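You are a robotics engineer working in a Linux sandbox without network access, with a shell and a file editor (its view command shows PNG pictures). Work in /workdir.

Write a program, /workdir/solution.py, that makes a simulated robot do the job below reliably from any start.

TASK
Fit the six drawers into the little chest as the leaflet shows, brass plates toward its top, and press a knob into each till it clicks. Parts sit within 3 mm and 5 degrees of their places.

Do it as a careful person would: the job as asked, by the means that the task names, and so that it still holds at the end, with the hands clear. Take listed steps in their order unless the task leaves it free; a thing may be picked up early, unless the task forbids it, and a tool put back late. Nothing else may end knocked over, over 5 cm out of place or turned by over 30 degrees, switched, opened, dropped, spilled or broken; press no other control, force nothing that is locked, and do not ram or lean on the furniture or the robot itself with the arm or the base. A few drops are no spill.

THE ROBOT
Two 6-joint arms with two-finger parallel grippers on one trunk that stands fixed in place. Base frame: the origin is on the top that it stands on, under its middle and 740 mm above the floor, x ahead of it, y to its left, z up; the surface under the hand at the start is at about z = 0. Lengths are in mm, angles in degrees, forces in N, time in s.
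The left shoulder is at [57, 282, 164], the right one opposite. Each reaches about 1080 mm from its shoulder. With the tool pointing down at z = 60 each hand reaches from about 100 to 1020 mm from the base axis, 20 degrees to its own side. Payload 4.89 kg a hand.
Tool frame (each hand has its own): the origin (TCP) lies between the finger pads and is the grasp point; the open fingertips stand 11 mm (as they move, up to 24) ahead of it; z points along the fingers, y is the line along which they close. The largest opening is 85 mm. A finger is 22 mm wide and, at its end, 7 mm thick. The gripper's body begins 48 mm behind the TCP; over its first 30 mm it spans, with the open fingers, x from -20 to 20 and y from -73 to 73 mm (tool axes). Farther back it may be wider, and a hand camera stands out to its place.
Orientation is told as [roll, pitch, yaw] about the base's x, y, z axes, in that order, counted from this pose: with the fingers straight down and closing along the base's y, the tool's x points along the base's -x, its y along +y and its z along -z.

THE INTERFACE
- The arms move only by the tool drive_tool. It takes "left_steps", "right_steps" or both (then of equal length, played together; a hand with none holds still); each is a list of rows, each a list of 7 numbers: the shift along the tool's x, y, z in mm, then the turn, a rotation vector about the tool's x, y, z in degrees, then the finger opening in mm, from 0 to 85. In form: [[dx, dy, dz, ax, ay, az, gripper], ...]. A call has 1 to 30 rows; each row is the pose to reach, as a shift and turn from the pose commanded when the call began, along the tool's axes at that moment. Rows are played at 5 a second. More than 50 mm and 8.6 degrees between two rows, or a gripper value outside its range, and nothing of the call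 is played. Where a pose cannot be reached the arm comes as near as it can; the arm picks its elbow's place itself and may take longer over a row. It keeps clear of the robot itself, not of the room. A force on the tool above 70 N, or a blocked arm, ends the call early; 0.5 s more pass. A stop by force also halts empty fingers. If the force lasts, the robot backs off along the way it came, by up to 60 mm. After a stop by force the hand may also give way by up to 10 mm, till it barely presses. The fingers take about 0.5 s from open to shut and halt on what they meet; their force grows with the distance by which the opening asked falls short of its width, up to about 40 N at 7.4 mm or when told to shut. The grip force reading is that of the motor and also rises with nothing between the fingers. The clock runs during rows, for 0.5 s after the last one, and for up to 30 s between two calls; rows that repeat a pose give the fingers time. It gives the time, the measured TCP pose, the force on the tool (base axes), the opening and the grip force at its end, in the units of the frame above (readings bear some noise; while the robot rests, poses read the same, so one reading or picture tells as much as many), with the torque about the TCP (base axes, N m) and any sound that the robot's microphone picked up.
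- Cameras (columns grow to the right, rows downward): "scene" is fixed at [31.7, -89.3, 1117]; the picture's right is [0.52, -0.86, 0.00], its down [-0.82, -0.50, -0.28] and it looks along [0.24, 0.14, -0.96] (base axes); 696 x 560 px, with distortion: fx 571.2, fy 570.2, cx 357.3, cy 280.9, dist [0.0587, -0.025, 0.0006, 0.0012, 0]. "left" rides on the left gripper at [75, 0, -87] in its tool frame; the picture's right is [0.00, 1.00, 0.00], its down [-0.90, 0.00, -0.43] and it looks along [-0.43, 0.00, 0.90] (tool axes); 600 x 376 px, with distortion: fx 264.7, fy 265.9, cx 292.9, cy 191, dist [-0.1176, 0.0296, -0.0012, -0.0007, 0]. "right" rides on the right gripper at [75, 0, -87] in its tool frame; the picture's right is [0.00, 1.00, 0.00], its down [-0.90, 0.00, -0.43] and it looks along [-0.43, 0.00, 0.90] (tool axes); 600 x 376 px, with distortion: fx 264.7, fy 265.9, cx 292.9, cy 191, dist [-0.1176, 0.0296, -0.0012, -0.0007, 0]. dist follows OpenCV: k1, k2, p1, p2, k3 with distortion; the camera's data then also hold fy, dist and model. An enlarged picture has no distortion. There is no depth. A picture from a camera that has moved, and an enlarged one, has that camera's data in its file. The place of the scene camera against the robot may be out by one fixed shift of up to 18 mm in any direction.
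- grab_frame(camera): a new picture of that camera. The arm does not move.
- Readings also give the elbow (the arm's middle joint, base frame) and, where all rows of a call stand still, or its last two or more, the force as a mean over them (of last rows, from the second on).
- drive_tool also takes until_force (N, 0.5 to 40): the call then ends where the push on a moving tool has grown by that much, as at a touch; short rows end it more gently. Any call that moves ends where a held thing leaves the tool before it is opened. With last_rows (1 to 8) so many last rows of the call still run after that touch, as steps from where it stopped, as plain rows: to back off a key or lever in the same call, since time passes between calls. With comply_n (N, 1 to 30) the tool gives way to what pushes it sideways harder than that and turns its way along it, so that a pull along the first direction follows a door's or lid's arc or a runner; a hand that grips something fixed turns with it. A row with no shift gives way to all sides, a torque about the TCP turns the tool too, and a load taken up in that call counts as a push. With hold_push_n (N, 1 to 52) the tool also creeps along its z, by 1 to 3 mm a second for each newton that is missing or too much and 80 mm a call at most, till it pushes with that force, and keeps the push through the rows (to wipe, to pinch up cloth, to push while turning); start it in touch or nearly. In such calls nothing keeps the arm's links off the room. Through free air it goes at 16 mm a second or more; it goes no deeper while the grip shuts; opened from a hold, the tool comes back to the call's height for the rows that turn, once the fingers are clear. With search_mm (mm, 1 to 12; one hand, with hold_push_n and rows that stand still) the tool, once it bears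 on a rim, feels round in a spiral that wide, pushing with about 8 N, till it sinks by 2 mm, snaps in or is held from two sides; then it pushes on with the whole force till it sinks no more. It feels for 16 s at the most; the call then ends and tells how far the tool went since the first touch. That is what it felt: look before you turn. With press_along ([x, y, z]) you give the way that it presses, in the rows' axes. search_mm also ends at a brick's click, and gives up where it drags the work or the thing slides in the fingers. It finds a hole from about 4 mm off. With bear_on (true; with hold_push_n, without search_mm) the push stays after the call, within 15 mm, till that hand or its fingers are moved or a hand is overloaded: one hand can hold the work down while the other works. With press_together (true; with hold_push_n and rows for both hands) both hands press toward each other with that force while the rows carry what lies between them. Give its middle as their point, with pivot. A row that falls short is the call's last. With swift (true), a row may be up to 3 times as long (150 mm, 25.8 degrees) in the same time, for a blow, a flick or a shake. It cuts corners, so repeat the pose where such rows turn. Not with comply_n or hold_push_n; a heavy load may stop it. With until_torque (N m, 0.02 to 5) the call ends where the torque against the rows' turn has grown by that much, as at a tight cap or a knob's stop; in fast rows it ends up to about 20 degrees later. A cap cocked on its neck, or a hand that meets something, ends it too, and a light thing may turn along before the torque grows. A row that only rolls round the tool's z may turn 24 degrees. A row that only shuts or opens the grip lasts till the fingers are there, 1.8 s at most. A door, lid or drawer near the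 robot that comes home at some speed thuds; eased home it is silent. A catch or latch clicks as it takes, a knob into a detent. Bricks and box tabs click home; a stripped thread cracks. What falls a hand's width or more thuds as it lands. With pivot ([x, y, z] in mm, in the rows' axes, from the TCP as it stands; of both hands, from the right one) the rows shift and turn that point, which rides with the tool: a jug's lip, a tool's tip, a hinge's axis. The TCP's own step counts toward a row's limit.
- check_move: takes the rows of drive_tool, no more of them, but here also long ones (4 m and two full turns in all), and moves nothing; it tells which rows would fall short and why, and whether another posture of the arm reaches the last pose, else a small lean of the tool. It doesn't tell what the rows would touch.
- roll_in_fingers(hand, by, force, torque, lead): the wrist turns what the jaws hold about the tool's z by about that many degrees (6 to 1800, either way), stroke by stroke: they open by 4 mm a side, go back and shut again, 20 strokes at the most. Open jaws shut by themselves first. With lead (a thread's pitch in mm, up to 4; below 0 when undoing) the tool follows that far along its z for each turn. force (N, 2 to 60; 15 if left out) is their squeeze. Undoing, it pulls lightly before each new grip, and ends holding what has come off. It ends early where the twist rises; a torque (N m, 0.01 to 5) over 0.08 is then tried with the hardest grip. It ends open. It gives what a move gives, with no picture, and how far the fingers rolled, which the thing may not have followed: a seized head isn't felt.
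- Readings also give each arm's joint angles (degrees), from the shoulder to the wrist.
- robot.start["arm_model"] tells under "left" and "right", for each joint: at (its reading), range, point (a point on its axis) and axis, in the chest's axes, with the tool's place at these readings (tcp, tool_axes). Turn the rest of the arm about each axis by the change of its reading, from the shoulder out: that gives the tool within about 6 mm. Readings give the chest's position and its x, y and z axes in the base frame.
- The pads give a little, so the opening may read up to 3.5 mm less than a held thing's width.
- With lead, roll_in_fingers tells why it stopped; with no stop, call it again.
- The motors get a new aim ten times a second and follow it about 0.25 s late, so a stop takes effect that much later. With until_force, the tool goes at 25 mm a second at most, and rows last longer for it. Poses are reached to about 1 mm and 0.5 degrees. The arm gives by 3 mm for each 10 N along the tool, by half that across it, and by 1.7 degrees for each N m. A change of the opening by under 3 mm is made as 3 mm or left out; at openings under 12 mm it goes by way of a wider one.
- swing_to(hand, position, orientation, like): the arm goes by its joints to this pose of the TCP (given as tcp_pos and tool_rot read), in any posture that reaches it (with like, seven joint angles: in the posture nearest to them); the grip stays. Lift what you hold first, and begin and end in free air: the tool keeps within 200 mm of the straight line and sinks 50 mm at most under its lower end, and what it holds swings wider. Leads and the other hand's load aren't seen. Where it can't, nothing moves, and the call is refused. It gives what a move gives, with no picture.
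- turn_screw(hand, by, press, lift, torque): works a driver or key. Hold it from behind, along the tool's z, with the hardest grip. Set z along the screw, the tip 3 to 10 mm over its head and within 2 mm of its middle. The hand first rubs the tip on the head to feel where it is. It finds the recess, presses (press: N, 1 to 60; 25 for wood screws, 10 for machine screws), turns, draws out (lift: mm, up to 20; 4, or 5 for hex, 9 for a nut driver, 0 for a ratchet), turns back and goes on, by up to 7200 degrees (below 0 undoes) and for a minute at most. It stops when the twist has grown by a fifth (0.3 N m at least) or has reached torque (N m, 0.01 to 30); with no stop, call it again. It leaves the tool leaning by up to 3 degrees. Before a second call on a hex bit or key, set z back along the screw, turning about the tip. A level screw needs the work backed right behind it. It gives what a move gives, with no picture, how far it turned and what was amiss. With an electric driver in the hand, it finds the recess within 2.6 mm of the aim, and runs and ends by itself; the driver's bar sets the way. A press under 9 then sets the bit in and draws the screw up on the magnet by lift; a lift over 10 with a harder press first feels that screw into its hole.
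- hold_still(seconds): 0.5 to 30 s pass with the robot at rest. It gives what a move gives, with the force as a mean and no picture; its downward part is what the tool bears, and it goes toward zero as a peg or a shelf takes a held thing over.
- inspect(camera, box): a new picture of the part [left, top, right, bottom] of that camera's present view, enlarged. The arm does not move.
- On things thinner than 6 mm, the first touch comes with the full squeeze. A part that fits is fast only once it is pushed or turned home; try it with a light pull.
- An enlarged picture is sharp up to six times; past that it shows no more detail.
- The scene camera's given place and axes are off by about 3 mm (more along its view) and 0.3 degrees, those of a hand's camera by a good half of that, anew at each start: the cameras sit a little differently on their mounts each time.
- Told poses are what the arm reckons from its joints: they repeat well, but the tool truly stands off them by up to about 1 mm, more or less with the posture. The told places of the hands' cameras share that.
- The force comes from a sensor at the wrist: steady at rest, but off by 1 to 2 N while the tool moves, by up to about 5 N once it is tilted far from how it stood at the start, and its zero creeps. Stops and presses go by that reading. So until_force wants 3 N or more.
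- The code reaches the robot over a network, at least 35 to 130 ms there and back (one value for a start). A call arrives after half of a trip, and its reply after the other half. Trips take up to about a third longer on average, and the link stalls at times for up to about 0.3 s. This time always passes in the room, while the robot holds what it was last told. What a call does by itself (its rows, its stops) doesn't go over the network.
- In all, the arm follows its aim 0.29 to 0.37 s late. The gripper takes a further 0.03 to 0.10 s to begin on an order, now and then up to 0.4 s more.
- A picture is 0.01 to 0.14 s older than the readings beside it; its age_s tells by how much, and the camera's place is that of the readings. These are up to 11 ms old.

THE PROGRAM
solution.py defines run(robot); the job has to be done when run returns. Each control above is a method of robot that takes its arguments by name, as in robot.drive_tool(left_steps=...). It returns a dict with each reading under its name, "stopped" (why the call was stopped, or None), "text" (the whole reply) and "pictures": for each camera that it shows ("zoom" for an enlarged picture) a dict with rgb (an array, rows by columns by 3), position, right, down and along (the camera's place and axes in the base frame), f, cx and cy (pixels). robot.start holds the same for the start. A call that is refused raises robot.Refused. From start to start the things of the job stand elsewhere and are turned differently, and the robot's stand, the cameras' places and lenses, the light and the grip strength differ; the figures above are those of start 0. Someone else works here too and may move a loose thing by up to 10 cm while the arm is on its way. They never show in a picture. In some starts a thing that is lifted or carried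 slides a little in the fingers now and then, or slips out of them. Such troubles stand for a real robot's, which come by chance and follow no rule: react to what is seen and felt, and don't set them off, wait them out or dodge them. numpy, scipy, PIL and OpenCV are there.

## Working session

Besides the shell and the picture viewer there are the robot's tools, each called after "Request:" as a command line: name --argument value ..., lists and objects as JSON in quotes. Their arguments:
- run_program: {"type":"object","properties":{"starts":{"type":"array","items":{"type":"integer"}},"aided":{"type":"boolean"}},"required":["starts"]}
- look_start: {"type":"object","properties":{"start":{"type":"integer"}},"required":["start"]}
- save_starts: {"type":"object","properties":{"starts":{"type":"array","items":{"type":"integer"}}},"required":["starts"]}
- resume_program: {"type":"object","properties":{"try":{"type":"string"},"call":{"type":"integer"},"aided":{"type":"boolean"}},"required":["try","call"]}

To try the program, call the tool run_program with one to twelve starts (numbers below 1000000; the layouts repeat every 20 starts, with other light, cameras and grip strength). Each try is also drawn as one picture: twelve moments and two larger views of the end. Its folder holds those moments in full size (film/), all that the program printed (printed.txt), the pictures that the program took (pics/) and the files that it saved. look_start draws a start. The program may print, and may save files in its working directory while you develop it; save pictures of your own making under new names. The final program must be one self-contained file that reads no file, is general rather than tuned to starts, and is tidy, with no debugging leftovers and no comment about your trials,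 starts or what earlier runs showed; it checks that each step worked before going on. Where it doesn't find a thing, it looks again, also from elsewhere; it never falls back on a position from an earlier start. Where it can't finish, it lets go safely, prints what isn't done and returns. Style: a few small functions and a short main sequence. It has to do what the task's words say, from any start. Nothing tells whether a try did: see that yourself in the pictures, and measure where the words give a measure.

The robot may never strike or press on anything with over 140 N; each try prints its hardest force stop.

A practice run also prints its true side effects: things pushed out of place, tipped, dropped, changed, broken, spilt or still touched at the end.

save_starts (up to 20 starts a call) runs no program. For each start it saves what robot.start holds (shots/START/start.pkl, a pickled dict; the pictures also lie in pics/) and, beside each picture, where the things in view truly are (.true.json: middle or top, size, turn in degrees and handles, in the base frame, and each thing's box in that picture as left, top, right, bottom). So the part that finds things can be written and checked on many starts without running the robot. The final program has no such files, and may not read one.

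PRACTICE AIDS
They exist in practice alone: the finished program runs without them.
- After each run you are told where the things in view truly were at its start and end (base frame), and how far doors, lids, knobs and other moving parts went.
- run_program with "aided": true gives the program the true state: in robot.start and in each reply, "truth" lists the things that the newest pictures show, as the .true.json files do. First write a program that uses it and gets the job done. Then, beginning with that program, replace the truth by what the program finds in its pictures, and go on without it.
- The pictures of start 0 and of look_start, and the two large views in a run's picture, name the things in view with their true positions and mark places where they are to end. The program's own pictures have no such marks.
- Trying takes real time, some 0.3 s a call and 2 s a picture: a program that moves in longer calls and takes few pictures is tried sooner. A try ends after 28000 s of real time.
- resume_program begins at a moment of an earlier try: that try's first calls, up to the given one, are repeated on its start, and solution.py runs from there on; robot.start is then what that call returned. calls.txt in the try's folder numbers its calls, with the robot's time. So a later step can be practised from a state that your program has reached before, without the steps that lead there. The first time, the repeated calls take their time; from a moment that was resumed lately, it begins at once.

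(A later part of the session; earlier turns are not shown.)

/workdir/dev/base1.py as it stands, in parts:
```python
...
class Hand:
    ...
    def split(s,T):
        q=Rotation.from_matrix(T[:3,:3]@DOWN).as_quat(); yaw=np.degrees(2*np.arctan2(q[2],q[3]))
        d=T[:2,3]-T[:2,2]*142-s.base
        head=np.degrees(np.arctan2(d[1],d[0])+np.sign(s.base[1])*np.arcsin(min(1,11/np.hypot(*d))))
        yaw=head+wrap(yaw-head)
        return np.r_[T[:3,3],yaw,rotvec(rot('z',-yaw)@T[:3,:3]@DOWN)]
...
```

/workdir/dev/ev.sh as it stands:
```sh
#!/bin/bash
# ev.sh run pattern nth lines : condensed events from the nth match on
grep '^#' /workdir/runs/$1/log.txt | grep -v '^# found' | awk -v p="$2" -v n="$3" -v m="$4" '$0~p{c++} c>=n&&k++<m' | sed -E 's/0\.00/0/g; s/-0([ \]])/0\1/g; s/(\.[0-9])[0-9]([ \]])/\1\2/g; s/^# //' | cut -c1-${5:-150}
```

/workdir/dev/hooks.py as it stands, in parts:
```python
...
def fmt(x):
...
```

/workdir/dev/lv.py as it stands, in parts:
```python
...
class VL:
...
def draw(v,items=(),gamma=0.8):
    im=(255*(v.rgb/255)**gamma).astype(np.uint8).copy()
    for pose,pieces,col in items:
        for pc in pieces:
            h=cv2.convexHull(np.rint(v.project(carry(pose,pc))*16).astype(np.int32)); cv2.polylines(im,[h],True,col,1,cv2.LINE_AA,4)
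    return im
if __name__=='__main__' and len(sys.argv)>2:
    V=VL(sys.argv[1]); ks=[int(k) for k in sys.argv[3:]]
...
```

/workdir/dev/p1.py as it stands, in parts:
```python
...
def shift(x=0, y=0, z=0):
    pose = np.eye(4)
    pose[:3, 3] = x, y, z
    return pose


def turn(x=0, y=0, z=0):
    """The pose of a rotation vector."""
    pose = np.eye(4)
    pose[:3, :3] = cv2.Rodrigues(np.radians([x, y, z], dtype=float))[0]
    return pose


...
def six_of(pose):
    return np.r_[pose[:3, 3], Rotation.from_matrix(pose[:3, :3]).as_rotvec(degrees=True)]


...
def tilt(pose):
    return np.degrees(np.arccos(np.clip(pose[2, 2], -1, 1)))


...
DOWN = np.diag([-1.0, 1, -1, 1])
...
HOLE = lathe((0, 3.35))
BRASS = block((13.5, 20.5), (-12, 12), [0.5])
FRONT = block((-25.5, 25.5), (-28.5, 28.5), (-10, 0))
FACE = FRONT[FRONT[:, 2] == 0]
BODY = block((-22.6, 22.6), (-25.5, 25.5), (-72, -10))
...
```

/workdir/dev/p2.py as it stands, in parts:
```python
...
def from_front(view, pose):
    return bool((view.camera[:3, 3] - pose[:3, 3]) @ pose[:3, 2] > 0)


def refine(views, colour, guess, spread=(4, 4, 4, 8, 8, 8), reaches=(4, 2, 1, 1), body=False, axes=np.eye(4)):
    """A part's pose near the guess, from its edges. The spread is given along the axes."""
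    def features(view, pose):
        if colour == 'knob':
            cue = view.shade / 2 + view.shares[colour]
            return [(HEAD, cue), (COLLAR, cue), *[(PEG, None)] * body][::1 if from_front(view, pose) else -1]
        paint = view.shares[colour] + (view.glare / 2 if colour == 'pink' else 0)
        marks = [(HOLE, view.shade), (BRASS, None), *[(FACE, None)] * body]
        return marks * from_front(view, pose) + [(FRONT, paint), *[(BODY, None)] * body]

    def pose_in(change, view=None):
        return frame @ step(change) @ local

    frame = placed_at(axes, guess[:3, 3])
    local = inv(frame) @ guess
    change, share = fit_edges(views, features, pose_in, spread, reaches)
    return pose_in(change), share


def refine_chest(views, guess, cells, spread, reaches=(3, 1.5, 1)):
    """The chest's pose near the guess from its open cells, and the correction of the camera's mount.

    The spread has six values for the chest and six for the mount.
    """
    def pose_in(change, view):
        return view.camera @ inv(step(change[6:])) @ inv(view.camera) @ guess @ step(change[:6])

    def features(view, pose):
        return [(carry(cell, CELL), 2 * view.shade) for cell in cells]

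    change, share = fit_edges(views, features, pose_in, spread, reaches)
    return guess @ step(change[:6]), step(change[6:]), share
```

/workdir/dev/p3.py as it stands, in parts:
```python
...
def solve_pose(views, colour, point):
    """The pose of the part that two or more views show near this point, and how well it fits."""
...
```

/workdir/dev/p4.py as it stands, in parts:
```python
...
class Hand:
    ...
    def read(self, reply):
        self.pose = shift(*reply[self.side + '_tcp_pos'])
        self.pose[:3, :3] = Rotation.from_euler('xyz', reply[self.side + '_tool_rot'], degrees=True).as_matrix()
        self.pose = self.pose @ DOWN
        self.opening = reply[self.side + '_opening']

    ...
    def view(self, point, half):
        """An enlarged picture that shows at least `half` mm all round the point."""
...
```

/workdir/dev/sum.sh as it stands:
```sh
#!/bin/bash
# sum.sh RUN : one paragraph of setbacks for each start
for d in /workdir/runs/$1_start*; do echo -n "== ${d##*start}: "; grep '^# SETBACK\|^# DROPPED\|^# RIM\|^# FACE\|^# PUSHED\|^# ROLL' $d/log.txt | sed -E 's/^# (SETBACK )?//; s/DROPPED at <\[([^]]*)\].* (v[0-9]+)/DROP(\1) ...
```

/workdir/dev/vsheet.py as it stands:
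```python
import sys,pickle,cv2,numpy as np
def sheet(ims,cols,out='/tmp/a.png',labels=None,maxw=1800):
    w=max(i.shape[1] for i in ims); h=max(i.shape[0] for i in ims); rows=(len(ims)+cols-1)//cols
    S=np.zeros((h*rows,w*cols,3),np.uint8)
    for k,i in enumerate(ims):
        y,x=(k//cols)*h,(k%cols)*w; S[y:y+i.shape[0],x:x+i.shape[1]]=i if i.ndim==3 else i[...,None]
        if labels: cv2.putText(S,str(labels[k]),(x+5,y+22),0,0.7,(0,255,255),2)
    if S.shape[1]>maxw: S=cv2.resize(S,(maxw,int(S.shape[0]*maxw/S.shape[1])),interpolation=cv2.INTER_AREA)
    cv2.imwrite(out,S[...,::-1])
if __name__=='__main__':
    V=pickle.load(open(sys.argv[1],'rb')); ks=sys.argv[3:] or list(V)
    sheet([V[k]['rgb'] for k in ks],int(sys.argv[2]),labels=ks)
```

Request:
run_program --starts '[200,201,203,205,207,209,211,212,213,215,217,219]'

```text
start 200: the program ran to its end; ended at 768 s after 475 calls; force stops 0; side effects: none; picture: runs/017_start200/film.png
truly, at the start (base frame, mm): small red drawer middle [413.0, -174.0, 51.0], turned 68.0 degrees; small yellow drawer middle [306.0, 323.0, 51.0], turned 154.0 degrees; small green drawer middle [344.0, -323.0, 51.0], turned -52.0 degrees; small blue drawer middle [370.0, 62.0, 51.0], turned 177.0 degrees; small purple drawer middle [309.0, 577.0, 24.0], turned 42.0 degrees; small pink drawer middle [382.0, -11.0, 51.0], turned 97.0 degrees; small wooden knob middle [215.0, 275.0, 33.0], turned -90.0 degrees; small wooden knob middle [215.0, 345.0, 33.0], turned -90.0 degrees; small wooden knob middle [215.0, 415.0, 33.0], turned -90.0 degrees; small wooden knob middle [215.0, -125.0, 33.0], turned -90.0 degrees; small wooden knob middle [215.0, -195.0, 33.0], turned -90.0 degrees; small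 wooden knob middle [215.0, -265.0, 33.0], turned -90.0 degrees; chest leaflet middle [610.0, 75.0, 133.0], turned -90.0 degrees; chest carrying board middle [325.0, 75.0, 14.0], turned -90.0 degrees; little chest middle [246.0, 75.0, 54.0], turned -90.0 degrees
truly, at the end (base frame, mm): small red drawer middle [276.0, 134.0, 60.0], turned -90.0 degrees; small yellow drawer middle [276.0, 75.0, 60.0], turned -90.0 degrees; small green drawer middle [276.0, 17.0, 60.0], turned -90.0 degrees; small blue drawer middle [223.0, 135.0, 60.0], turned -90.0 degrees; small purple drawer middle [222.0, 76.0, 60.0], turned -90.0 degrees; small pink drawer middle [223.0, 17.0, 60.0], turned -90.0 degrees; small wooden knob middle [222.0, 76.0, 102.0], turned -86.0 degrees; small wooden knob middle [276.0, 134.0, 102.0], turned -88.0 degrees; small wooden knob middle [223.0, 135.0, 102.0], turned -120.0 degrees; small wooden knob middle [276.0, 75.0, 102.0], turned -61.0 degrees; small wooden knob middle [223.0, 17.0, 102.0], turned -62.0 degrees; small wooden knob middle [276.0, 17.0, 102.0], turned -63.0 degrees
cpu 90 setbacks 2

start 201: the program ran to its end; ended at 631 s after 396 calls; force stops 0; side effects: none; picture: runs/017_start201/film.png
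truly, at the start (base frame, mm): small red drawer middle [458.0, -362.0, 51.0], turned 52.0 degrees; small yellow drawer middle [356.0, 532.0, 24.0], turned -9.0 degrees; small green drawer middle [354.0, -377.0, 51.0], turned -17.0 degrees; small blue drawer middle [421.0, 24.0, 51.0], turned 86.0 degrees; small purple drawer middle [469.0, 321.0, 51.0], turned 10.0 degrees; small pink drawer middle [361.0, -164.0, 51.0], turned 70.0 degrees; small wooden knob middle [265.0, 225.0, 33.0], turned -90.0 degrees; small wooden knob middle [265.0, 295.0, 33.0], turned -90.0 degrees; small wooden knob middle [265.0, 365.0, 33.0], turned -90.0 degrees; small wooden knob middle [265.0, -175.0, 33.0], turned -90.0 degrees; small wooden knob middle [265.0, -245.0, 33.0], turned -90.0 degrees; small wooden knob middle [265.0, -315.0, 33.0], turned -90.0 degrees; chest leaflet middle [660.0, 25.0, 133.0], turned -90.0 degrees; little chest middle [296.0, 25.0, 54.0], turned -90.0 degrees; chest carrying board middle [375.0, 25.0, 14.0], turned -90.0 degrees
truly, at the end (base frame, mm): small red drawer middle [327.0, 84.0, 60.0], turned -89.0 degrees; small yellow drawer middle [327.0, 25.0, 60.0], turned -89.0 degrees; small green drawer middle [328.0, -34.0, 60.0], turned -90.0 degrees; small blue drawer middle [273.0, 83.0, 60.0], turned -89.0 degrees; small purple drawer middle [274.0, 25.0, 60.0], turned -89.0 degrees; small pink drawer middle [275.0, -34.0, 60.0], turned -89.0 degrees; small wooden knob middle [274.0, 25.0, 102.0], turned -87.0 degrees; small wooden knob middle [327.0, 84.0, 102.0], turned -120.0 degrees; small wooden knob middle [273.0, 83.0, 102.0], turned -120.0 degrees; small wooden knob middle [327.0, 25.0, 102.0], turned -90.0 degrees; small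 wooden knob middle [328.0, -34.0, 102.0], turned -58.0 degrees; small wooden knob middle [275.0, -34.0, 102.0], turned -60.0 degrees
cpu 78 setbacks 0

start 203: the program ran to its end; ended at 523 s after 361 calls; force stops 0; side effects: none; picture: runs/017_start203/film.png
truly, at the start (base frame, mm): small red drawer middle [392.0, -279.0, 51.0], turned 14.0 degrees; small yellow drawer middle [454.0, 536.0, 51.0], turned 61.0 degrees; small green drawer middle [477.0, -250.0, 51.0], turned 27.0 degrees; small blue drawer middle [472.0, 294.0, 51.0], turned 27.0 degrees; small purple drawer middle [343.0, 481.0, 51.0], turned 139.0 degrees; small pink drawer middle [462.0, 35.0, 51.0], turned 140.0 degrees; small wooden knob middle [265.0, 325.0, 33.0], turned -90.0 degrees; small wooden knob middle [265.0, 395.0, 33.0], turned -90.0 degrees; small wooden knob middle [265.0, 465.0, 33.0], turned -90.0 degrees; small wooden knob middle [265.0, -75.0, 33.0], turned -90.0 degrees; small wooden knob middle [265.0, -145.0, 33.0], turned -90.0 degrees; small wooden knob middle [265.0, -215.0, 33.0], turned -90.0 degrees; chest leaflet middle [663.0, 120.0, 133.0], turned -91.0 degrees; little chest middle [296.0, 125.0, 54.0], turned -90.0 degrees; chest carrying board middle [375.0, 125.0, 14.0], turned -90.0 degrees
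truly, at the end (base frame, mm): small red drawer middle [326.0, 184.0, 60.0], turned -89.0 degrees; small yellow drawer middle [326.0, 125.0, 60.0], turned -89.0 degrees; small green drawer middle [327.0, 66.0, 60.0], turned -90.0 degrees; small blue drawer middle [273.0, 183.0, 60.0], turned -89.0 degrees; small purple drawer middle [274.0, 125.0, 60.0], turned -89.0 degrees; small pink drawer middle [275.0, 66.0, 60.0], turned -89.0 degrees; small wooden knob middle [326.0, 125.0, 102.0], turned -118.0 degrees; small wooden knob middle [273.0, 183.0, 102.0], turned -119.0 degrees; small wooden knob middle [326.0, 184.0, 102.0], turned -109.0 degrees; small wooden knob middle [274.0, 125.0, 102.0], turned -60.0 degrees; small wooden knob middle [327.0, 66.0, 102.0], turned -62.0 degrees; small wooden knob middle [275.0, 66.0, 102.0], turned -59.0 degrees; little chest middle [296.0, 125.0, 54.0], turned -89.0 degrees
cpu 64 setbacks 0

start 205: the program ran to its end; ended at 609 s after 420 calls; force stops 0; side effects: none; picture: runs/017_start205/film.png
truly, at the start (base frame, mm): small red drawer middle [386.0, -264.0, 51.0], turned 158.0 degrees; small yellow drawer middle [413.0, 276.0, 51.0], turned 86.0 degrees; small green drawer middle [420.0, -353.0, 51.0], turned 124.0 degrees; small blue drawer middle [383.0, 108.0, 51.0], turned 45.0 degrees; small purple drawer middle [349.0, 396.0, 51.0], turned -168.0 degrees; small pink drawer middle [396.0, -14.0, 51.0], turned 167.0 degrees; small wooden knob middle [215.0, 225.0, 33.0], turned -90.0 degrees; small wooden knob middle [215.0, -175.0, 33.0], turned -90.0 degrees; small wooden knob middle [215.0, -245.0, 33.0], turned -90.0 degrees; small wooden knob middle [215.0, -315.0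, 33.0], turned -90.0 degrees; chest leaflet middle [610.0, 25.0, 133.0], turned -90.0 degrees
truly, at the end (base frame, mm): small red drawer middle [275.0, 84.0, 60.0], turned -89.0 degrees; small yellow drawer middle [276.0, 25.0, 60.0], turned -89.0 degrees; small green drawer middle [277.0, -33.0, 60.0], turned -89.0 degrees; small blue drawer middle [223.0, 85.0, 60.0], turned -90.0 degrees; small purple drawer middle [223.0, 25.0, 60.0], turned -89.0 degrees; small pink drawer middle [224.0, -34.0, 60.0], turned -89.0 degrees; small wooden knob middle [276.0, 25.0, 102.0], turned -87.0 degrees; small wooden knob middle [275.0, 84.0, 102.0], turned -89.0 degrees; small wooden knob middle [223.0, 85.0, 102.0], turned -89.0 degrees; small wooden knob middle [223.0, 25.0, 102.0], turned -61.0 degrees; small wooden knob middle [224.0, -34.0, 102.0], turned -30.0 degrees; small wooden knob middle [277.0, -33.0, 102.0], turned -92.0 degrees
cpu 78 setbacks 1

start 207: the program ran to its end; ended at 579 s after 382 calls; force stops 0; side effects: none; picture: runs/017_start207/film.png
truly, at the start (base frame, mm): small red drawer middle [464.0, -214.0, 51.0], turned 45.0 degrees; small yellow drawer middle [472.0, 395.0, 51.0], turned 158.0 degrees; small green drawer middle [351.0, -202.0, 51.0], turned 91.0 degrees; small blue drawer middle [406.0, 297.0, 51.0], turned 86.0 degrees; small purple drawer middle [320.0, 355.0, 51.0], turned 76.0 degrees; small pink drawer middle [422.0, 4.0, 51.0], turned 173.0 degrees; small wooden knob middle [265.0, 325.0, 33.0], turned -90.0 degrees; small wooden knob middle [265.0, 395.0, 33.0], turned -90.0 degrees; small wooden knob middle [265.0, 465.0, 33.0], turned -90.0 degrees; small wooden knob middle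 [265.0, -75.0, 33.0], turned -90.0 degrees; small wooden knob middle [265.0, -145.0, 33.0], turned -90.0 degrees; small wooden knob middle [265.0, -215.0, 33.0], turned -90.0 degrees; little chest middle [296.0, 125.0, 54.0], turned -90.0 degrees; chest leaflet middle [660.0, 125.0, 133.0], turned -90.0 degrees; chest carrying board middle [375.0, 125.0, 14.0], turned -90.0 degrees
truly, at the end (base frame, mm): small red drawer middle [328.0, 183.0, 60.0], turned -90.0 degrees; small yellow drawer middle [327.0, 125.0, 60.0], turned -90.0 degrees; small green drawer middle [326.0, 66.0, 60.0], turned -90.0 degrees; small blue drawer middle [274.0, 184.0, 60.0], turned -90.0 degrees; small purple drawer middle [274.0, 125.0, 60.0], turned -90.0 degrees; small pink drawer middle [273.0, 66.0, 60.0], turned -90.0 degrees; small wooden knob middle [274.0, 125.0, 102.0], turned -120.0 degrees; small wooden knob middle [328.0, 183.0, 102.0], turned -117.0 degrees; small wooden knob middle [274.0, 184.0, 102.0], turned -121.0 degrees; small wooden knob middle [327.0, 125.0, 102.0], turned -61.0 degrees; small wooden knob middle [326.0, 66.0, 102.0], turned -61.0 degrees; small wooden knob middle [273.0, 66.0, 102.0], turned -62.0 degrees; little chest middle [297.0, 125.0, 54.0], turned -90.0 degrees
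cpu 65 setbacks 0

start 209: the program ran to its end; ended at 627 s after 436 calls; force stops 0; side effects: none; picture: runs/017_start209/film.png
truly, at the start (base frame, mm): small red drawer middle [340.0, -277.0, 51.0], turned -176.0 degrees; small yellow drawer middle [345.0, 275.0, 51.0], turned -66.0 degrees; small green drawer middle [366.0, -360.0, 51.0], turned -137.0 degrees; small blue drawer middle [472.0, -49.0, 51.0], turned -31.0 degrees; small purple drawer middle [370.0, 413.0, 51.0], turned -97.0 degrees; small pink drawer middle [475.0, -193.0, 51.0], turned -36.0 degrees; small wooden knob middle [265.0, 225.0, 33.0], turned -90.0 degrees; small wooden knob middle [265.0, 295.0, 33.0], turned -90.0 degrees; small wooden knob middle [265.0, 365.0, 33.0], turned -90.0 degrees; small wooden knob middle [265.0, -175.0, 33.0], turned -90.0 degrees; small wooden knob middle [265.0, -245.0, 33.0], turned -90.0 degrees; small wooden knob middle [265.0, -315.0, 33.0], turned -90.0 degrees; chest leaflet middle [660.0, 25.0, 133.0], turned -90.0 degrees; little chest middle [296.0, 25.0, 54.0], turned -90.0 degrees; chest carrying board middle [375.0, 25.0, 14.0], turned -90.0 degrees
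truly, at the end (base frame, mm): small red drawer middle [327.0, 84.0, 60.0], turned -90.0 degrees; small yellow drawer middle [327.0, 25.0, 60.0], turned -90.0 degrees; small green drawer middle [327.0, -34.0, 60.0], turned -90.0 degrees; small blue drawer middle [274.0, 85.0, 60.0], turned -90.0 degrees; small purple drawer middle [273.0, 25.0, 60.0], turned -90.0 degrees; small pink drawer middle [273.0, -34.0, 60.0], turned -90.0 degrees; small wooden knob middle [273.0, 25.0, 102.0], turned -89.0 degrees; small wooden knob middle [327.0, 84.0, 102.0], turned -121.0 degrees; small wooden knob middle [274.0, 85.0, 102.0], turned -119.0 degrees; small wooden knob middle [327.0, 25.0, 102.0], turned -92.0 degrees; small wooden knob middle [273.0, -34.0, 102.0], turned -61.0 degrees; small wooden knob middle [327.0, -34.0, 102.0], turned -60.0 degrees
cpu 89 setbacks 1

start 211: the program ran to its end; ended at 1486 s after 1090 calls; force stops 0; side effects: none; picture: runs/017_start211/film.png
truly, at the start (base frame, mm): small red drawer middle [374.0, -259.0, 51.0], turned -127.0 degrees; small yellow drawer middle [458.0, 336.0, 51.0], turned 10.0 degrees; small green drawer middle [403.0, -370.0, 51.0], turned -134.0 degrees; small blue drawer middle [478.0, 87.0, 51.0], turned 116.0 degrees; small purple drawer middle [374.0, 272.0, 51.0], turned 109.0 degrees; small pink drawer middle [430.0, -135.0, 51.0], turned -9.0 degrees; small wooden knob middle [265.0, 225.0, 33.0], turned -90.0 degrees; small wooden knob middle [265.0, 295.0, 33.0], turned -90.0 degrees; small wooden knob middle [265.0, 365.0, 33.0], turned -90.0 degrees; small wooden knob middle [265.0, -175.0, 33.0], turned -90.0 degrees; small wooden knob middle [265.0, -245.0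, 33.0], turned -90.0 degrees; small wooden knob middle [265.0, -315.0, 33.0], turned -90.0 degrees; chest leaflet middle [660.0, 25.0, 133.0], turned -90.0 degrees; little chest middle [296.0, 25.0, 54.0], turned -90.0 degrees; chest carrying board middle [375.0, 25.0, 14.0], turned -90.0 degrees
truly, at the end (base frame, mm): small red drawer middle [326.0, 84.0, 60.0], turned -89.0 degrees; small yellow drawer middle [326.0, 25.0, 60.0], turned -89.0 degrees; small green drawer middle [328.0, -34.0, 60.0], turned -89.0 degrees; small blue drawer middle [273.0, 83.0, 60.0], turned -90.0 degrees; small purple drawer middle [273.0, 24.0, 60.0], turned -89.0 degrees; small pink drawer middle [275.0, -34.0, 60.0], turned -89.0 degrees; small wooden knob middle [326.0, 25.0, 102.0], turned -89.0 degrees; small wooden knob middle [273.0, 83.0, 102.0], turned -120.0 degrees; small wooden knob middle [326.0, 84.0, 102.0], turned -120.0 degrees; small wooden knob middle [273.0, 24.0, 102.0], turned -63.0 degrees; small wooden knob middle [328.0, -34.0, 102.0], turned -58.0 degrees; small wooden knob middle [275.0, -34.0, 102.0], turned -61.0 degrees
cpu 308 setbacks 5

start 212: the program ran to its end; ended at 580 s after 393 calls; force stops 0; side effects: none; picture: runs/017_start212/film.png
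truly, at the start (base frame, mm): small red drawer middle [439.0, -255.0, 51.0], turned -21.0 degrees; small yellow drawer middle [335.0, 525.0, 24.0], turned -135.0 degrees; small green drawer middle [421.0, -347.0, 51.0], turned -28.0 degrees; small blue drawer middle [435.0, 84.0, 51.0], turned -141.0 degrees; small purple drawer middle [430.0, 288.0, 51.0], turned -149.0 degrees; small pink drawer middle [351.0, -126.0, 51.0], turned -149.0 degrees; small wooden knob middle [265.0, 225.0, 33.0], turned -90.0 degrees; small wooden knob middle [265.0, 295.0, 33.0], turned -90.0 degrees; small wooden knob middle [265.0, 365.0, 33.0], turned -90.0 degrees; small wooden knob middle [265.0, -175.0, 33.0], turned -90.0 degrees; small wooden knob middle [265.0, -245.0, 33.0], turned -90.0 degrees; chest leaflet middle [660.0, 25.0, 133.0], turned -90.0 degrees; little chest middle [296.0, 25.0, 54.0], turned -90.0 degrees; chest carrying board middle [375.0, 25.0, 14.0], turned -90.0 degrees
truly, at the end (base frame, mm): small red drawer middle [327.0, 83.0, 60.0], turned -90.0 degrees; small yellow drawer middle [327.0, 24.0, 60.0], turned -90.0 degrees; small green drawer middle [327.0, -34.0, 60.0], turned -90.0 degrees; small blue drawer middle [275.0, 83.0, 60.0], turned -90.0 degrees; small purple drawer middle [275.0, 24.0, 60.0], turned -90.0 degrees; small pink drawer middle [274.0, -35.0, 60.0], turned -90.0 degrees; small wooden knob middle [327.0, 24.0, 102.0], turned -87.0 degrees; small wooden knob middle [275.0, 83.0, 102.0], turned -120.0 degrees; small wooden knob middle [327.0, 83.0, 102.0], turned -121.0 degrees; small wooden knob middle [275.0, 24.0, 102.0], turned -61.0 degrees; small wooden knob middle [327.0, -34.0, 102.0], turned -60.0 degrees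; small wooden knob middle [274.0, -35.0, 102.0], turned -60.0 degrees
cpu 80 setbacks 0

start 213: the program ran to its end; ended at 570 s after 366 calls; force stops 0; side effects: none; picture: runs/017_start213/film.png
truly, at the start (base frame, mm): small red drawer middle [413.0, -228.0, 51.0], turned -45.0 degrees; small yellow drawer middle [308.0, 361.0, 51.0], turned -13.0 degrees; small green drawer middle [328.0, -326.0, 51.0], turned 108.0 degrees; small blue drawer middle [383.0, 248.0, 51.0], turned 178.0 degrees; small pink drawer middle [406.0, 152.0, 51.0], turned 130.0 degrees; small wooden knob middle [215.0, 275.0, 33.0], turned -90.0 degrees; small wooden knob middle [215.0, 345.0, 33.0], turned -90.0 degrees; small wooden knob middle [215.0, 415.0, 33.0], turned -90.0 degrees; small wooden knob middle [215.0, -125.0, 33.0], turned -90.0 degrees; small wooden knob middle [215.0, -195.0, 33.0], turned -90.0 degrees; small wooden knob middle [215.0, -265.0, 33.0], turned -90.0 degrees; chest leaflet middle [610.0, 75.0, 133.0], turned -90.0 degrees; chest carrying board middle [325.0, 75.0, 14.0], turned -90.0 degrees; little chest middle [246.0, 75.0, 54.0], turned -90.0 degrees
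truly, at the end (base frame, mm): small red drawer middle [276.0, 134.0, 60.0], turned -89.0 degrees; small yellow drawer middle [277.0, 75.0, 60.0], turned -89.0 degrees; small green drawer middle [278.0, 15.0, 60.0], turned -89.0 degrees; small blue drawer middle [223.0, 133.0, 60.0], turned -89.0 degrees; small purple drawer middle [224.0, 75.0, 60.0], turned -89.0 degrees; small pink drawer middle [224.0, 15.0, 60.0], turned -89.0 degrees; small wooden knob middle [277.0, 75.0, 102.0], turned -88.0 degrees; small wooden knob middle [223.0, 133.0, 102.0], turned -88.0 degrees; small wooden knob middle [276.0, 134.0, 102.0], turned -119.0 degrees; small wooden knob middle [224.0, 75.0, 102.0], turned -60.0 degrees; small wooden knob middle [224.0, 15.0, 102.0], turned -61.0 degrees; small wooden knob middle [278.0, 15.0, 102.0], turned -63.0 degrees
cpu 66 setbacks 0

start 215: the program ran to its end; ended at 554 s after 369 calls; force stops 0; side effects: none; picture: runs/017_start215/film.png
truly, at the start (base frame, mm): small red drawer middle [384.0, -253.0, 51.0], turned 57.0 degrees; small yellow drawer middle [300.0, 301.0, 51.0], turned 82.0 degrees; small green drawer middle [355.0, -390.0, 51.0], turned -34.0 degrees; small blue drawer middle [383.0, 128.0, 51.0], turned 78.0 degrees; small purple drawer middle [346.0, 443.0, 51.0], turned -80.0 degrees; small pink drawer middle [368.0, -28.0, 51.0], turned -174.0 degrees; small wooden knob middle [215.0, 225.0, 33.0], turned -90.0 degrees; small wooden knob middle [215.0, 295.0, 33.0], turned -90.0 degrees; small wooden knob middle [215.0, 365.0, 33.0], turned -90.0 degrees; small wooden knob middle [215.0, -175.0, 33.0], turned -90.0 degrees; small wooden knob middle [215.0, -245.0,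 33.0], turned -90.0 degrees; small wooden knob middle [215.0, -315.0, 33.0], turned -90.0 degrees; chest leaflet middle [612.0, 7.0, 133.0], turned -90.0 degrees; chest carrying board middle [325.0, 25.0, 14.0], turned -90.0 degrees; little chest middle [246.0, 25.0, 54.0], turned -90.0 degrees
truly, at the end (base frame, mm): small red drawer middle [276.0, 84.0, 60.0], turned -90.0 degrees; small yellow drawer middle [275.0, 25.0, 60.0], turned -90.0 degrees; small green drawer middle [276.0, -33.0, 60.0], turned -90.0 degrees; small blue drawer middle [223.0, 85.0, 60.0], turned -90.0 degrees; small purple drawer middle [222.0, 26.0, 60.0], turned -90.0 degrees; small pink drawer middle [223.0, -33.0, 60.0], turned -90.0 degrees; small wooden knob middle [275.0, 25.0, 102.0], turned -88.0 degrees; small wooden knob middle [276.0, 84.0, 102.0], turned -89.0 degrees; small wooden knob middle [223.0, 85.0, 102.0], turned -89.0 degrees; small wooden knob middle [222.0, 26.0, 102.0], turned -62.0 degrees; small wooden knob middle [276.0, -33.0, 102.0], turned -60.0 degrees; small wooden knob middle [223.0, -33.0, 102.0], turned -61.0 degrees
cpu 68 setbacks 0

start 217: the program ran to its end; ended at 621 s after 404 calls; force stops 0; side effects: none; picture: runs/017_start217/film.png
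truly, at the start (base frame, mm): small red drawer middle [333.0, -362.0, 51.0], turned 136.0 degrees; small yellow drawer middle [480.0, 213.0, 51.0], turned -88.0 degrees; small green drawer middle [375.0, -511.0, 24.0], turned -5.0 degrees; small blue drawer middle [385.0, 167.0, 51.0], turned 40.0 degrees; small purple drawer middle [398.0, 361.0, 51.0], turned 6.0 degrees; small pink drawer middle [450.0, -171.0, 51.0], turned -10.0 degrees; small wooden knob middle [265.0, 175.0, 33.0], turned -90.0 degrees; small wooden knob middle [265.0, 245.0, 33.0], turned -90.0 degrees; small wooden knob middle [265.0, 315.0, 33.0], turned -90.0 degrees; small wooden knob middle [265.0, -225.0, 33.0], turned -90.0 degrees; small wooden knob middle [265.0, -295.0, 33.0], turned -90.0 degrees; small wooden knob middle [265.0, -365.0, 33.0], turned -90.0 degrees; chest leaflet middle [660.0, -25.0, 133.0], turned -90.0 degrees; chest carrying board middle [375.0, -25.0, 14.0], turned -90.0 degrees; little chest middle [296.0, -25.0, 54.0], turned -90.0 degrees
truly, at the end (base frame, mm): small red drawer middle [327.0, 34.0, 60.0], turned -90.0 degrees; small yellow drawer middle [327.0, -25.0, 60.0], turned -90.0 degrees; small green drawer middle [327.0, -84.0, 60.0], turned -90.0 degrees; small blue drawer middle [275.0, 33.0, 60.0], turned -90.0 degrees; small purple drawer middle [274.0, -26.0, 60.0], turned -90.0 degrees; small pink drawer middle [275.0, -84.0, 60.0], turned -90.0 degrees; small wooden knob middle [274.0, -26.0, 102.0], turned -118.0 degrees; small wooden knob middle [327.0, 34.0, 102.0], turned -110.0 degrees; small wooden knob middle [275.0, 33.0, 102.0], turned -119.0 degrees; small wooden knob middle [327.0, -25.0, 102.0], turned -92.0 degrees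; small wooden knob middle [275.0, -84.0, 102.0], turned -61.0 degrees; small wooden knob middle [327.0, -84.0, 102.0], turned -48.0 degrees
cpu 83 setbacks 0

start 219: the program ran to its end; ended at 536 s after 353 calls; force stops 0; side effects: none; picture: runs/017_start219/film.png
truly, at the start (base frame, mm): small red drawer middle [290.0, -303.0, 51.0], turned -112.0 degrees; small yellow drawer middle [306.0, 450.0, 51.0], turned 171.0 degrees; small green drawer middle [412.0, -214.0, 51.0], turned 125.0 degrees; small blue drawer middle [379.0, 257.0, 51.0], turned 3.0 degrees; small purple drawer middle [413.0, 399.0, 51.0], turned -176.0 degrees; small pink drawer middle [331.0, -120.0, 51.0], turned -48.0 degrees; small wooden knob middle [215.0, 275.0, 33.0], turned -90.0 degrees; small wooden knob middle [215.0, 345.0, 33.0], turned -90.0 degrees; small wooden knob middle [215.0, 415.0, 33.0], turned -90.0 degrees; small wooden knob middle [215.0, -125.0, 33.0], turned -90.0 degrees; small wooden knob middle [215.0, -195.0, 33.0], turned -90.0 degrees; small wooden knob middle [215.0, -265.0, 33.0], turned -90.0 degrees; chest leaflet middle [610.0, 75.0, 133.0], turned -90.0 degrees
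truly, at the end (base frame, mm): small red drawer middle [276.0, 135.0, 60.0], turned -90.0 degrees; small yellow drawer middle [275.0, 76.0, 60.0], turned -90.0 degrees; small green drawer middle [275.0, 17.0, 60.0], turned -90.0 degrees; small blue drawer middle [223.0, 135.0, 60.0], turned -90.0 degrees; small purple drawer middle [222.0, 75.0, 60.0], turned -90.0 degrees; small pink drawer middle [222.0, 17.0, 60.0], turned -90.0 degrees; small wooden knob middle [275.0, 76.0, 102.0], turned -90.0 degrees; small wooden knob middle [276.0, 135.0, 102.0], turned -91.0 degrees; small wooden knob middle [223.0, 135.0, 102.0], turned -121.0 degrees; small wooden knob middle [222.0, 75.0, 102.0], turned -62.0 degrees; small wooden knob middle [222.0, 17.0, 102.0], turned -64.0 degrees; small wooden knob middle [275.0, 17.0, 102.0], turned -61.0 degrees
cpu 63 setbacks 0
```

```bash
cd /workdir; dev/sum.sh 017; dev/ev.sh 017_start211 SETBACK 1 70 135 | grep -v '^hole\|^cell\|^aimed\|^load' | head -60
```

```text
== 200: purple slipped v27; pink slipped v49
== 201: 
== 203: PUSHED True True -2 v63
== 205: pink slipped v33
== 207: PUSHED True False -2 v45x2
== 209: blue slipped v30
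== 211: blue slipped v30; blue is not where it was v42x4
== 212: 
== 213: PUSHED True False -2 v52; PUSHED True True -1 v66
== 215: 
== 217: PUSHED True True -2 v62; PUSHED True True -3 v71
== 219: 
SETBACK blue a part slipped out of the fingers v30
examine blue [332.1 116.0 135.0] 2 None 0 v36
examine blue [332.1 116.0 135.0] 3 None 0 v37
examine blue [333.2 188.2 65.0] 2 <[331.8 247.5 14.3] yaw -156 tilt 0> 0.70 v39
examine blue [333.2 188.2 65.0] 3 <[331.6 247.7 14.6] yaw -156 tilt 0> 0.69 v40
examine blue [333.2 188.2 65.0] 4 None 0 v41
plan blue left 51 -135.0 40 <[340.0 250.9 81.5] yaw 24 tilt 45>v <[423.6 173.2 49.6] yaw -60 tilt 45>v <[457.1 115.2 40.7] tilt 90 to -
hover blue [-0.54 0.76 -0.16 0.57 1.2 -1.5] 0.32 v42
SETBACK blue a part is not where it was v42
examine blue [338.2 111.5 135.0] 2 None 0 v48
examine blue [338.2 111.5 135.0] 3 None 0 v49
examine blue [340.4 183.2 65.0] 2 <[331.8 247.2 14.5] yaw -156 tilt 0> 0.66 v51
examine blue [340.4 183.2 65.0] 3 <[331.7 247.2 14.6] yaw -156 tilt 0> 0.66 v52
examine blue [340.4 183.2 65.0] 4 <[331.5 247.5 15.1] yaw -156 tilt 0> 0.62 v53
examine knob [265.6 246.6 30.0] 2 <[265.0 225.0 40.7 -1.7 0.24 1.2]> 0.74 v55
plan blue left 51 -135.0 40 <[339.7 251.1 82.0] yaw 24 tilt 45>v <[423.6 173.2 49.6] yaw -60 tilt 45>v <[457.1 115.2 40.7] tilt 90 to -
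hover blue [0.34 0.34 -0.09 -0.04 0.71 -0.08] 0.33 v56
SETBACK blue a part is not where it was v56
examine blue [338.3 111.4 135.0] 2 None 0 v62
examine blue [338.3 111.4 135.0] 3 None 0 v63
examine blue [340.6 182.9 65.0] 2 <[331.8 247.0 14.8] yaw -157 tilt 0> 0.66 v65
examine blue [340.6 182.9 65.0] 3 <[331.8 247.1 14.9] yaw -156 tilt 0> 0.67 v66
examine blue [340.6 182.9 65.0] 4 <[331.5 247.5 15.1] yaw -156 tilt 0> 0.63 v67
examine knob [261.5 -191.7 30.0] 2 <[264.5 -173.8 41.8 2.1 -1.3 -0.63]> 0.79 v69
examine knob [265.6 245.5 30.0] 2 <[265.0 225.0 40.4 -2.4 0.66 0.44]> 0.74 v71
examine knob [262.3 -313.5 30.0] 2 <[264.9 -313.8 41.6 1.0 -1.9 -1.9]> 0.77 v73
examine knob [438.5 -135.4 30.0] 2 None 0 v76
examine knob [438.5 -135.4 30.0] 3 None 0 v77
examine knob [263.6 -240.8 30.0] 2 <[264.7 -243.9 41.5 1.3 -1.6 -0.45]> 0.79 v80
examine knob [264.4 367.9 30.0] 2 <[265.0 365.3 40.8 2.1 0.02 0.24]> 0.78 v83
examine knob [264.6 294.9 30.0] 2 <[265.2 295.1 40.3 2.5 4.2 -177.0]> 0.70 v85
examine knob [264.6 294.9 30.0] 3 <[265.1 295.2 40.7 2.3 -0.59 4.8]> 0.71 v86
examine knob [264.6 294.9 30.0] 4 <[265.0 295.3 40.7 -0.66 5.2 1.7]> 0.75 v87
plan blue left 51 -135.0 40 <[339.8 250.9 82.1] yaw 24 tilt 45>v <[423.6 173.2 49.6] yaw -60 tilt 45>v <[457.1 115.2 40.7] tilt 90 to -
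hover blue [-0.29 -0.13 -0.09 -0.69 0.75 1.4] 0.32 v88
SETBACK blue a part is not where it was v88
examine blue [338.4 111.9 135.0] 2 None 0 v94
examine blue [338.4 111.9 135.0] 3 None 0 v95
examine blue [340.7 183.5 65.0] 2 <[331.9 247.3 12.1] yaw -156 tilt 2>v 0.62 v97
examine blue [340.7 183.5 65.0] 3 <[331.8 247.1 14.1] yaw -157 tilt 2>v 0.57 v98
examine blue [340.7 183.5 65.0] 4 <[331.6 247.7 15.0] yaw -156 tilt 0> 0.59 v99
examine knob [261.6 -192.1 30.0] 2 <[264.6 -173.9 41.8 2.5 -0.55 -1.1]> 0.79 v101
examine knob [262.1 -314.1 30.0] 2 <[264.8 -313.8 41.3 0.54 -2.1 -1.9]> 0.78 v103
examine knob [265.7 245.9 30.0] 2 <[265.3 225.1 40.2 -2.6 1.0 0.09]> 0.73 v105
examine knob [438.9 -136.0 30.0] 2 None 0 v108
examine knob [438.9 -136.0 30.0] 3 None 0 v109
examine knob [263.4 -240.8 30.0] 2 <[264.6 -244.1 41.5 2.0 -0.39 -0.80]> 0.78 v112
examine knob [264.3 367.6 30.0] 2 <[264.9 365.4 40.7 -1.6 2.6 -178.7]> 0.77 v115
examine knob [264.0 294.6 30.0] 2 <[265.3 295.3 40.3 2.1 -1.3 1.7]> 0.72 v117
examine knob [264.0 294.6 30.0] 3 <[265.2 295.3 40.6 1.7 0.05 -0.59]> 0.72 v118
examine knob [264.0 294.6 30.0] 4 <[265.0 295.3 40.5 -1.4 4.8 61.6]> 0.77 v119
plan blue left 51 -125.0 40 <[341.0 251.7 80.3] yaw 24 tilt 55>v <[424.5 171.7 51.1] yaw -60 tilt 35>v <[457.1 115.2 40.7] tilt 90 to -
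hover blue [0.07 0.34 -0.12 0.01 0.90 0.15] 0.37 v120
SETBACK blue a part is not where it was v120
examine blue [334.6 113.7 135.0] 2 None 0 v126
examine blue [334.6 113.7 135.0] 3 None 0 v127
examine blue [336.3 185.3 65.0] 2 <[331.4 247.4 11.4] yaw -157 tilt 7>v 0.40 v129
examine blue [336.3 185.3 65.0] 3 <[331.3 247.8 15.0] yaw -156 tilt 0> 0.61 v130
examine blue [336.3 185.3 65.0] 4 <[336.1 238.2 41.8] yaw 23 tilt 2>v 0.28 v131
examine knob [261.7 -191.7 30.0] 2 <[264.6 -173.7 41.6 1.7 -0.67 -0.64]> 0.79 v133
```

```bash
cd /workdir; cat > /tmp/t1.py <<'E'
exec(open('/workdir/dev/lv.py').read().replace("__main__","x"))
V=VL('017_start211'); P=shift(331.6,247.7,14.8)@turn(z=-156)@DOWN
ims=[];labs=[]
for k in (38,39,42,120):
    v=V[k]; ims.append(draw(v,[(P,[FRONT,BODY],(255,0,0))],gamma=0.7)); labs.append(k)
for k in (38,39,42,120):
    v=V[k]; s=v.shares; ims.append(np.uint8(255*np.clip(np.stack([s['knob'],s['wood'],s['blue']],-1),0,1))); labs.append(k)
sheet(ims,4,labels=labs,maxw=1800)
E
python3 /tmp/t1.py; dev/ev.sh 017_start211 "hover blue" 6 14 135 | grep -v '^examine knob'
```

```text
hover blue [-0.60 0.64 -0.16 0.05 -0.65 -0.30] 0.45 v151
load blue [-0.17 -0.05 -0.41 0.04 0.15 -0] 0.66 -25 5 v152
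examine blue [350.9 320.9 41.4] 2 <[351.1 322.5 40.6] tilt 88 to -90 xz -1.00> 0.85 v154
examine blue [350.9 320.9 41.4] 3 <[351.0 322.5 40.8] tilt 88 to -90 xz -1.00> 0.86 v155
plan blue left 57 50.0 0 <[351.0 321.1 48.9] yaw -270 tilt 38>v <[384.7 235.1 88.9] yaw -0 tilt 50>v <[376.7 235.1 87.2 0 0 180.0]> v15
hover blue [-0.43 0.41 0.95 0.25 -0.71 0.16] 0.98 v156
load blue [-0.14 -0.51 -0.34 -0.07 -0.06 0.40] 0.94 0 0 v157
examine blue [376.9 235.6 88.1] 2 <[376.8 235.5 86.8 -1.0 -0.04 179.9]> 0.91 v159
plan blue left 57 0 0 <[376.8 235.5 92.2] yaw -0 tilt 0> <[273.0 85.1 101.7] yaw -180 tilt 0> <[273.0 85.1 96.2 0 0 -0.27]> v159
hover blue [0.36 -0.08 0.95 0.03 0.14 -0.13] 0.98 v160
load blue [-0.01 0.33 -0.35 -0.28 -0.03 0.09] 0.96 0 0 v162
cell [1.6 -1.6 -0.19 0 0 0.23] 0.98 v162
load blue [0.09 0.09 0.10 0.05 -0.11 -0.14] 0.97 0 0 v163
aimed [-0.53 0.44 67.9 -0.12 -0.04 -0.21] [-0.48 0.28 -4.1] v163
```

View /tmp/a.png

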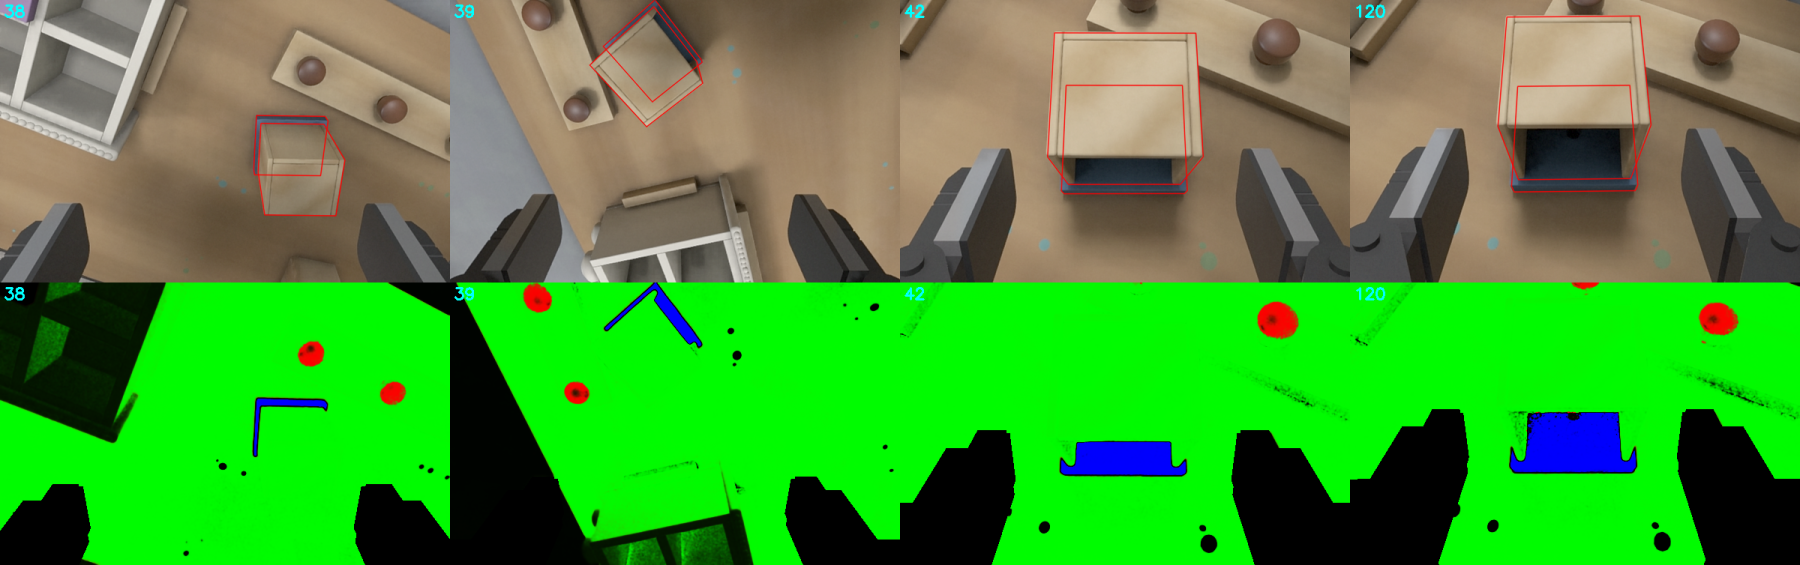

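```bash
cd /workdir; cat > /tmp/t4.py <<'E'
exec(open('/workdir/dev/lv.py').read().replace("__main__","x"))
import glob,re
from multiprocessing import Pool
src=open('/workdir/dev/p2.py').read(); src=src[src.index('def refine('):src.index('def refine_chest')]
old_refine=refine
exec(src.replace('''        marks = [(HOLE, view.shade), (BRASS, None), *[(FACE, None)] * body]
        return marks * from_front(view, pose) + [(FRONT, paint), *[(BODY, None)] * body]''','''        if not from_front(view, pose):
            return [(BODY, None), (FRONT, paint)]
        return [(HOLE, view.shade), (BRASS, None), *[(FACE, None)] * body, (FRONT, paint), *[(BODY, None)] * body]'''))
new_refine=refine
def job(d):
    global refine
    out=[]; V=None; last={}
    for l in open(d+'/log.txt'):
        m=re.match(r'# examine (\w+) \[([^\]]*)\] (\d) (.*) ([\d.-]+) v(\d+)',l)
        if m and m[1]!='knob' and 'None' not in l and ('tilt' in m[4]):
            V=V or VL(d.split('/')[-1]); k=int(m[6]); n=min(3,int(m[3])); pt=np.array([float(x) for x in m[2].split()])
            vs=V[k-n+1:k+1]; r=[]
            for refine in (old_refine,new_refine): r.append(solve_pose(vs,m[1],pt))
            if r[0][0] is None or r[1][0] is None: out.append(f'{d[-12:]} v{k} none {r[0][1]:.2f} {r[1][1]:.2f}'); continue
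            e=six_of(inv(r[0][0])@r[1][0])
            if r[1][1]>0.55: last[m[1]]=r[1][0]
            if any(not from_front(v,r[0][0]) for v in vs) or norm(e)>1: out.append(f'{d[-12:]} v{k} {m[1]} tilt {tilt(r[0][0]):.0f} {r[0][1]:.2f}>{r[1][1]:.2f} d {norm(e[:3]):.1f} {norm(e[3:]):.1f}')
        m=re.match(r'# hover (\w+) \[([^\]]*)\] ([\d.]+) v(\d+)',l)
        if m and m[1] in last:
            P=last.pop(m[1]); v=V[int(m[4])]
            if not from_front(v,P):
                r=[f([v],m[1],P,(2,2,.7,3,3,3)) for f in (old_refine,new_refine)]
                out.append(f'{d[-12:]} v{m[4]} HOVER {r[0][1]:.2f}>{r[1][1]:.2f} '+fmt(six_of(inv(P)@r[0][0]))+fmt(six_of(inv(P)@r[1][0])))
    return out
with Pool(8) as p:
    R=[x for o in p.map(job,sorted(glob.glob('/workdir/runs/01[3-7]_start*')),1) for x in o]
open('/tmp/t4.out','w').write('\n'.join(R))
print(len(R))
E
nproc; OMP_NUM_THREADS=1 timeout 560 python3 /tmp/t4.py; grep HOVER /tmp/t4.out | cut -c1-130; grep -v HOVER /tmp/t4.out | awk '$NF>1.5 || $(NF-1)>1.5 || $5>120' | cut -c1-80
```

```text
2grep: /tmp/t4.out: No such file or directory
grep: /tmp/t4.out: No such file or directory
```

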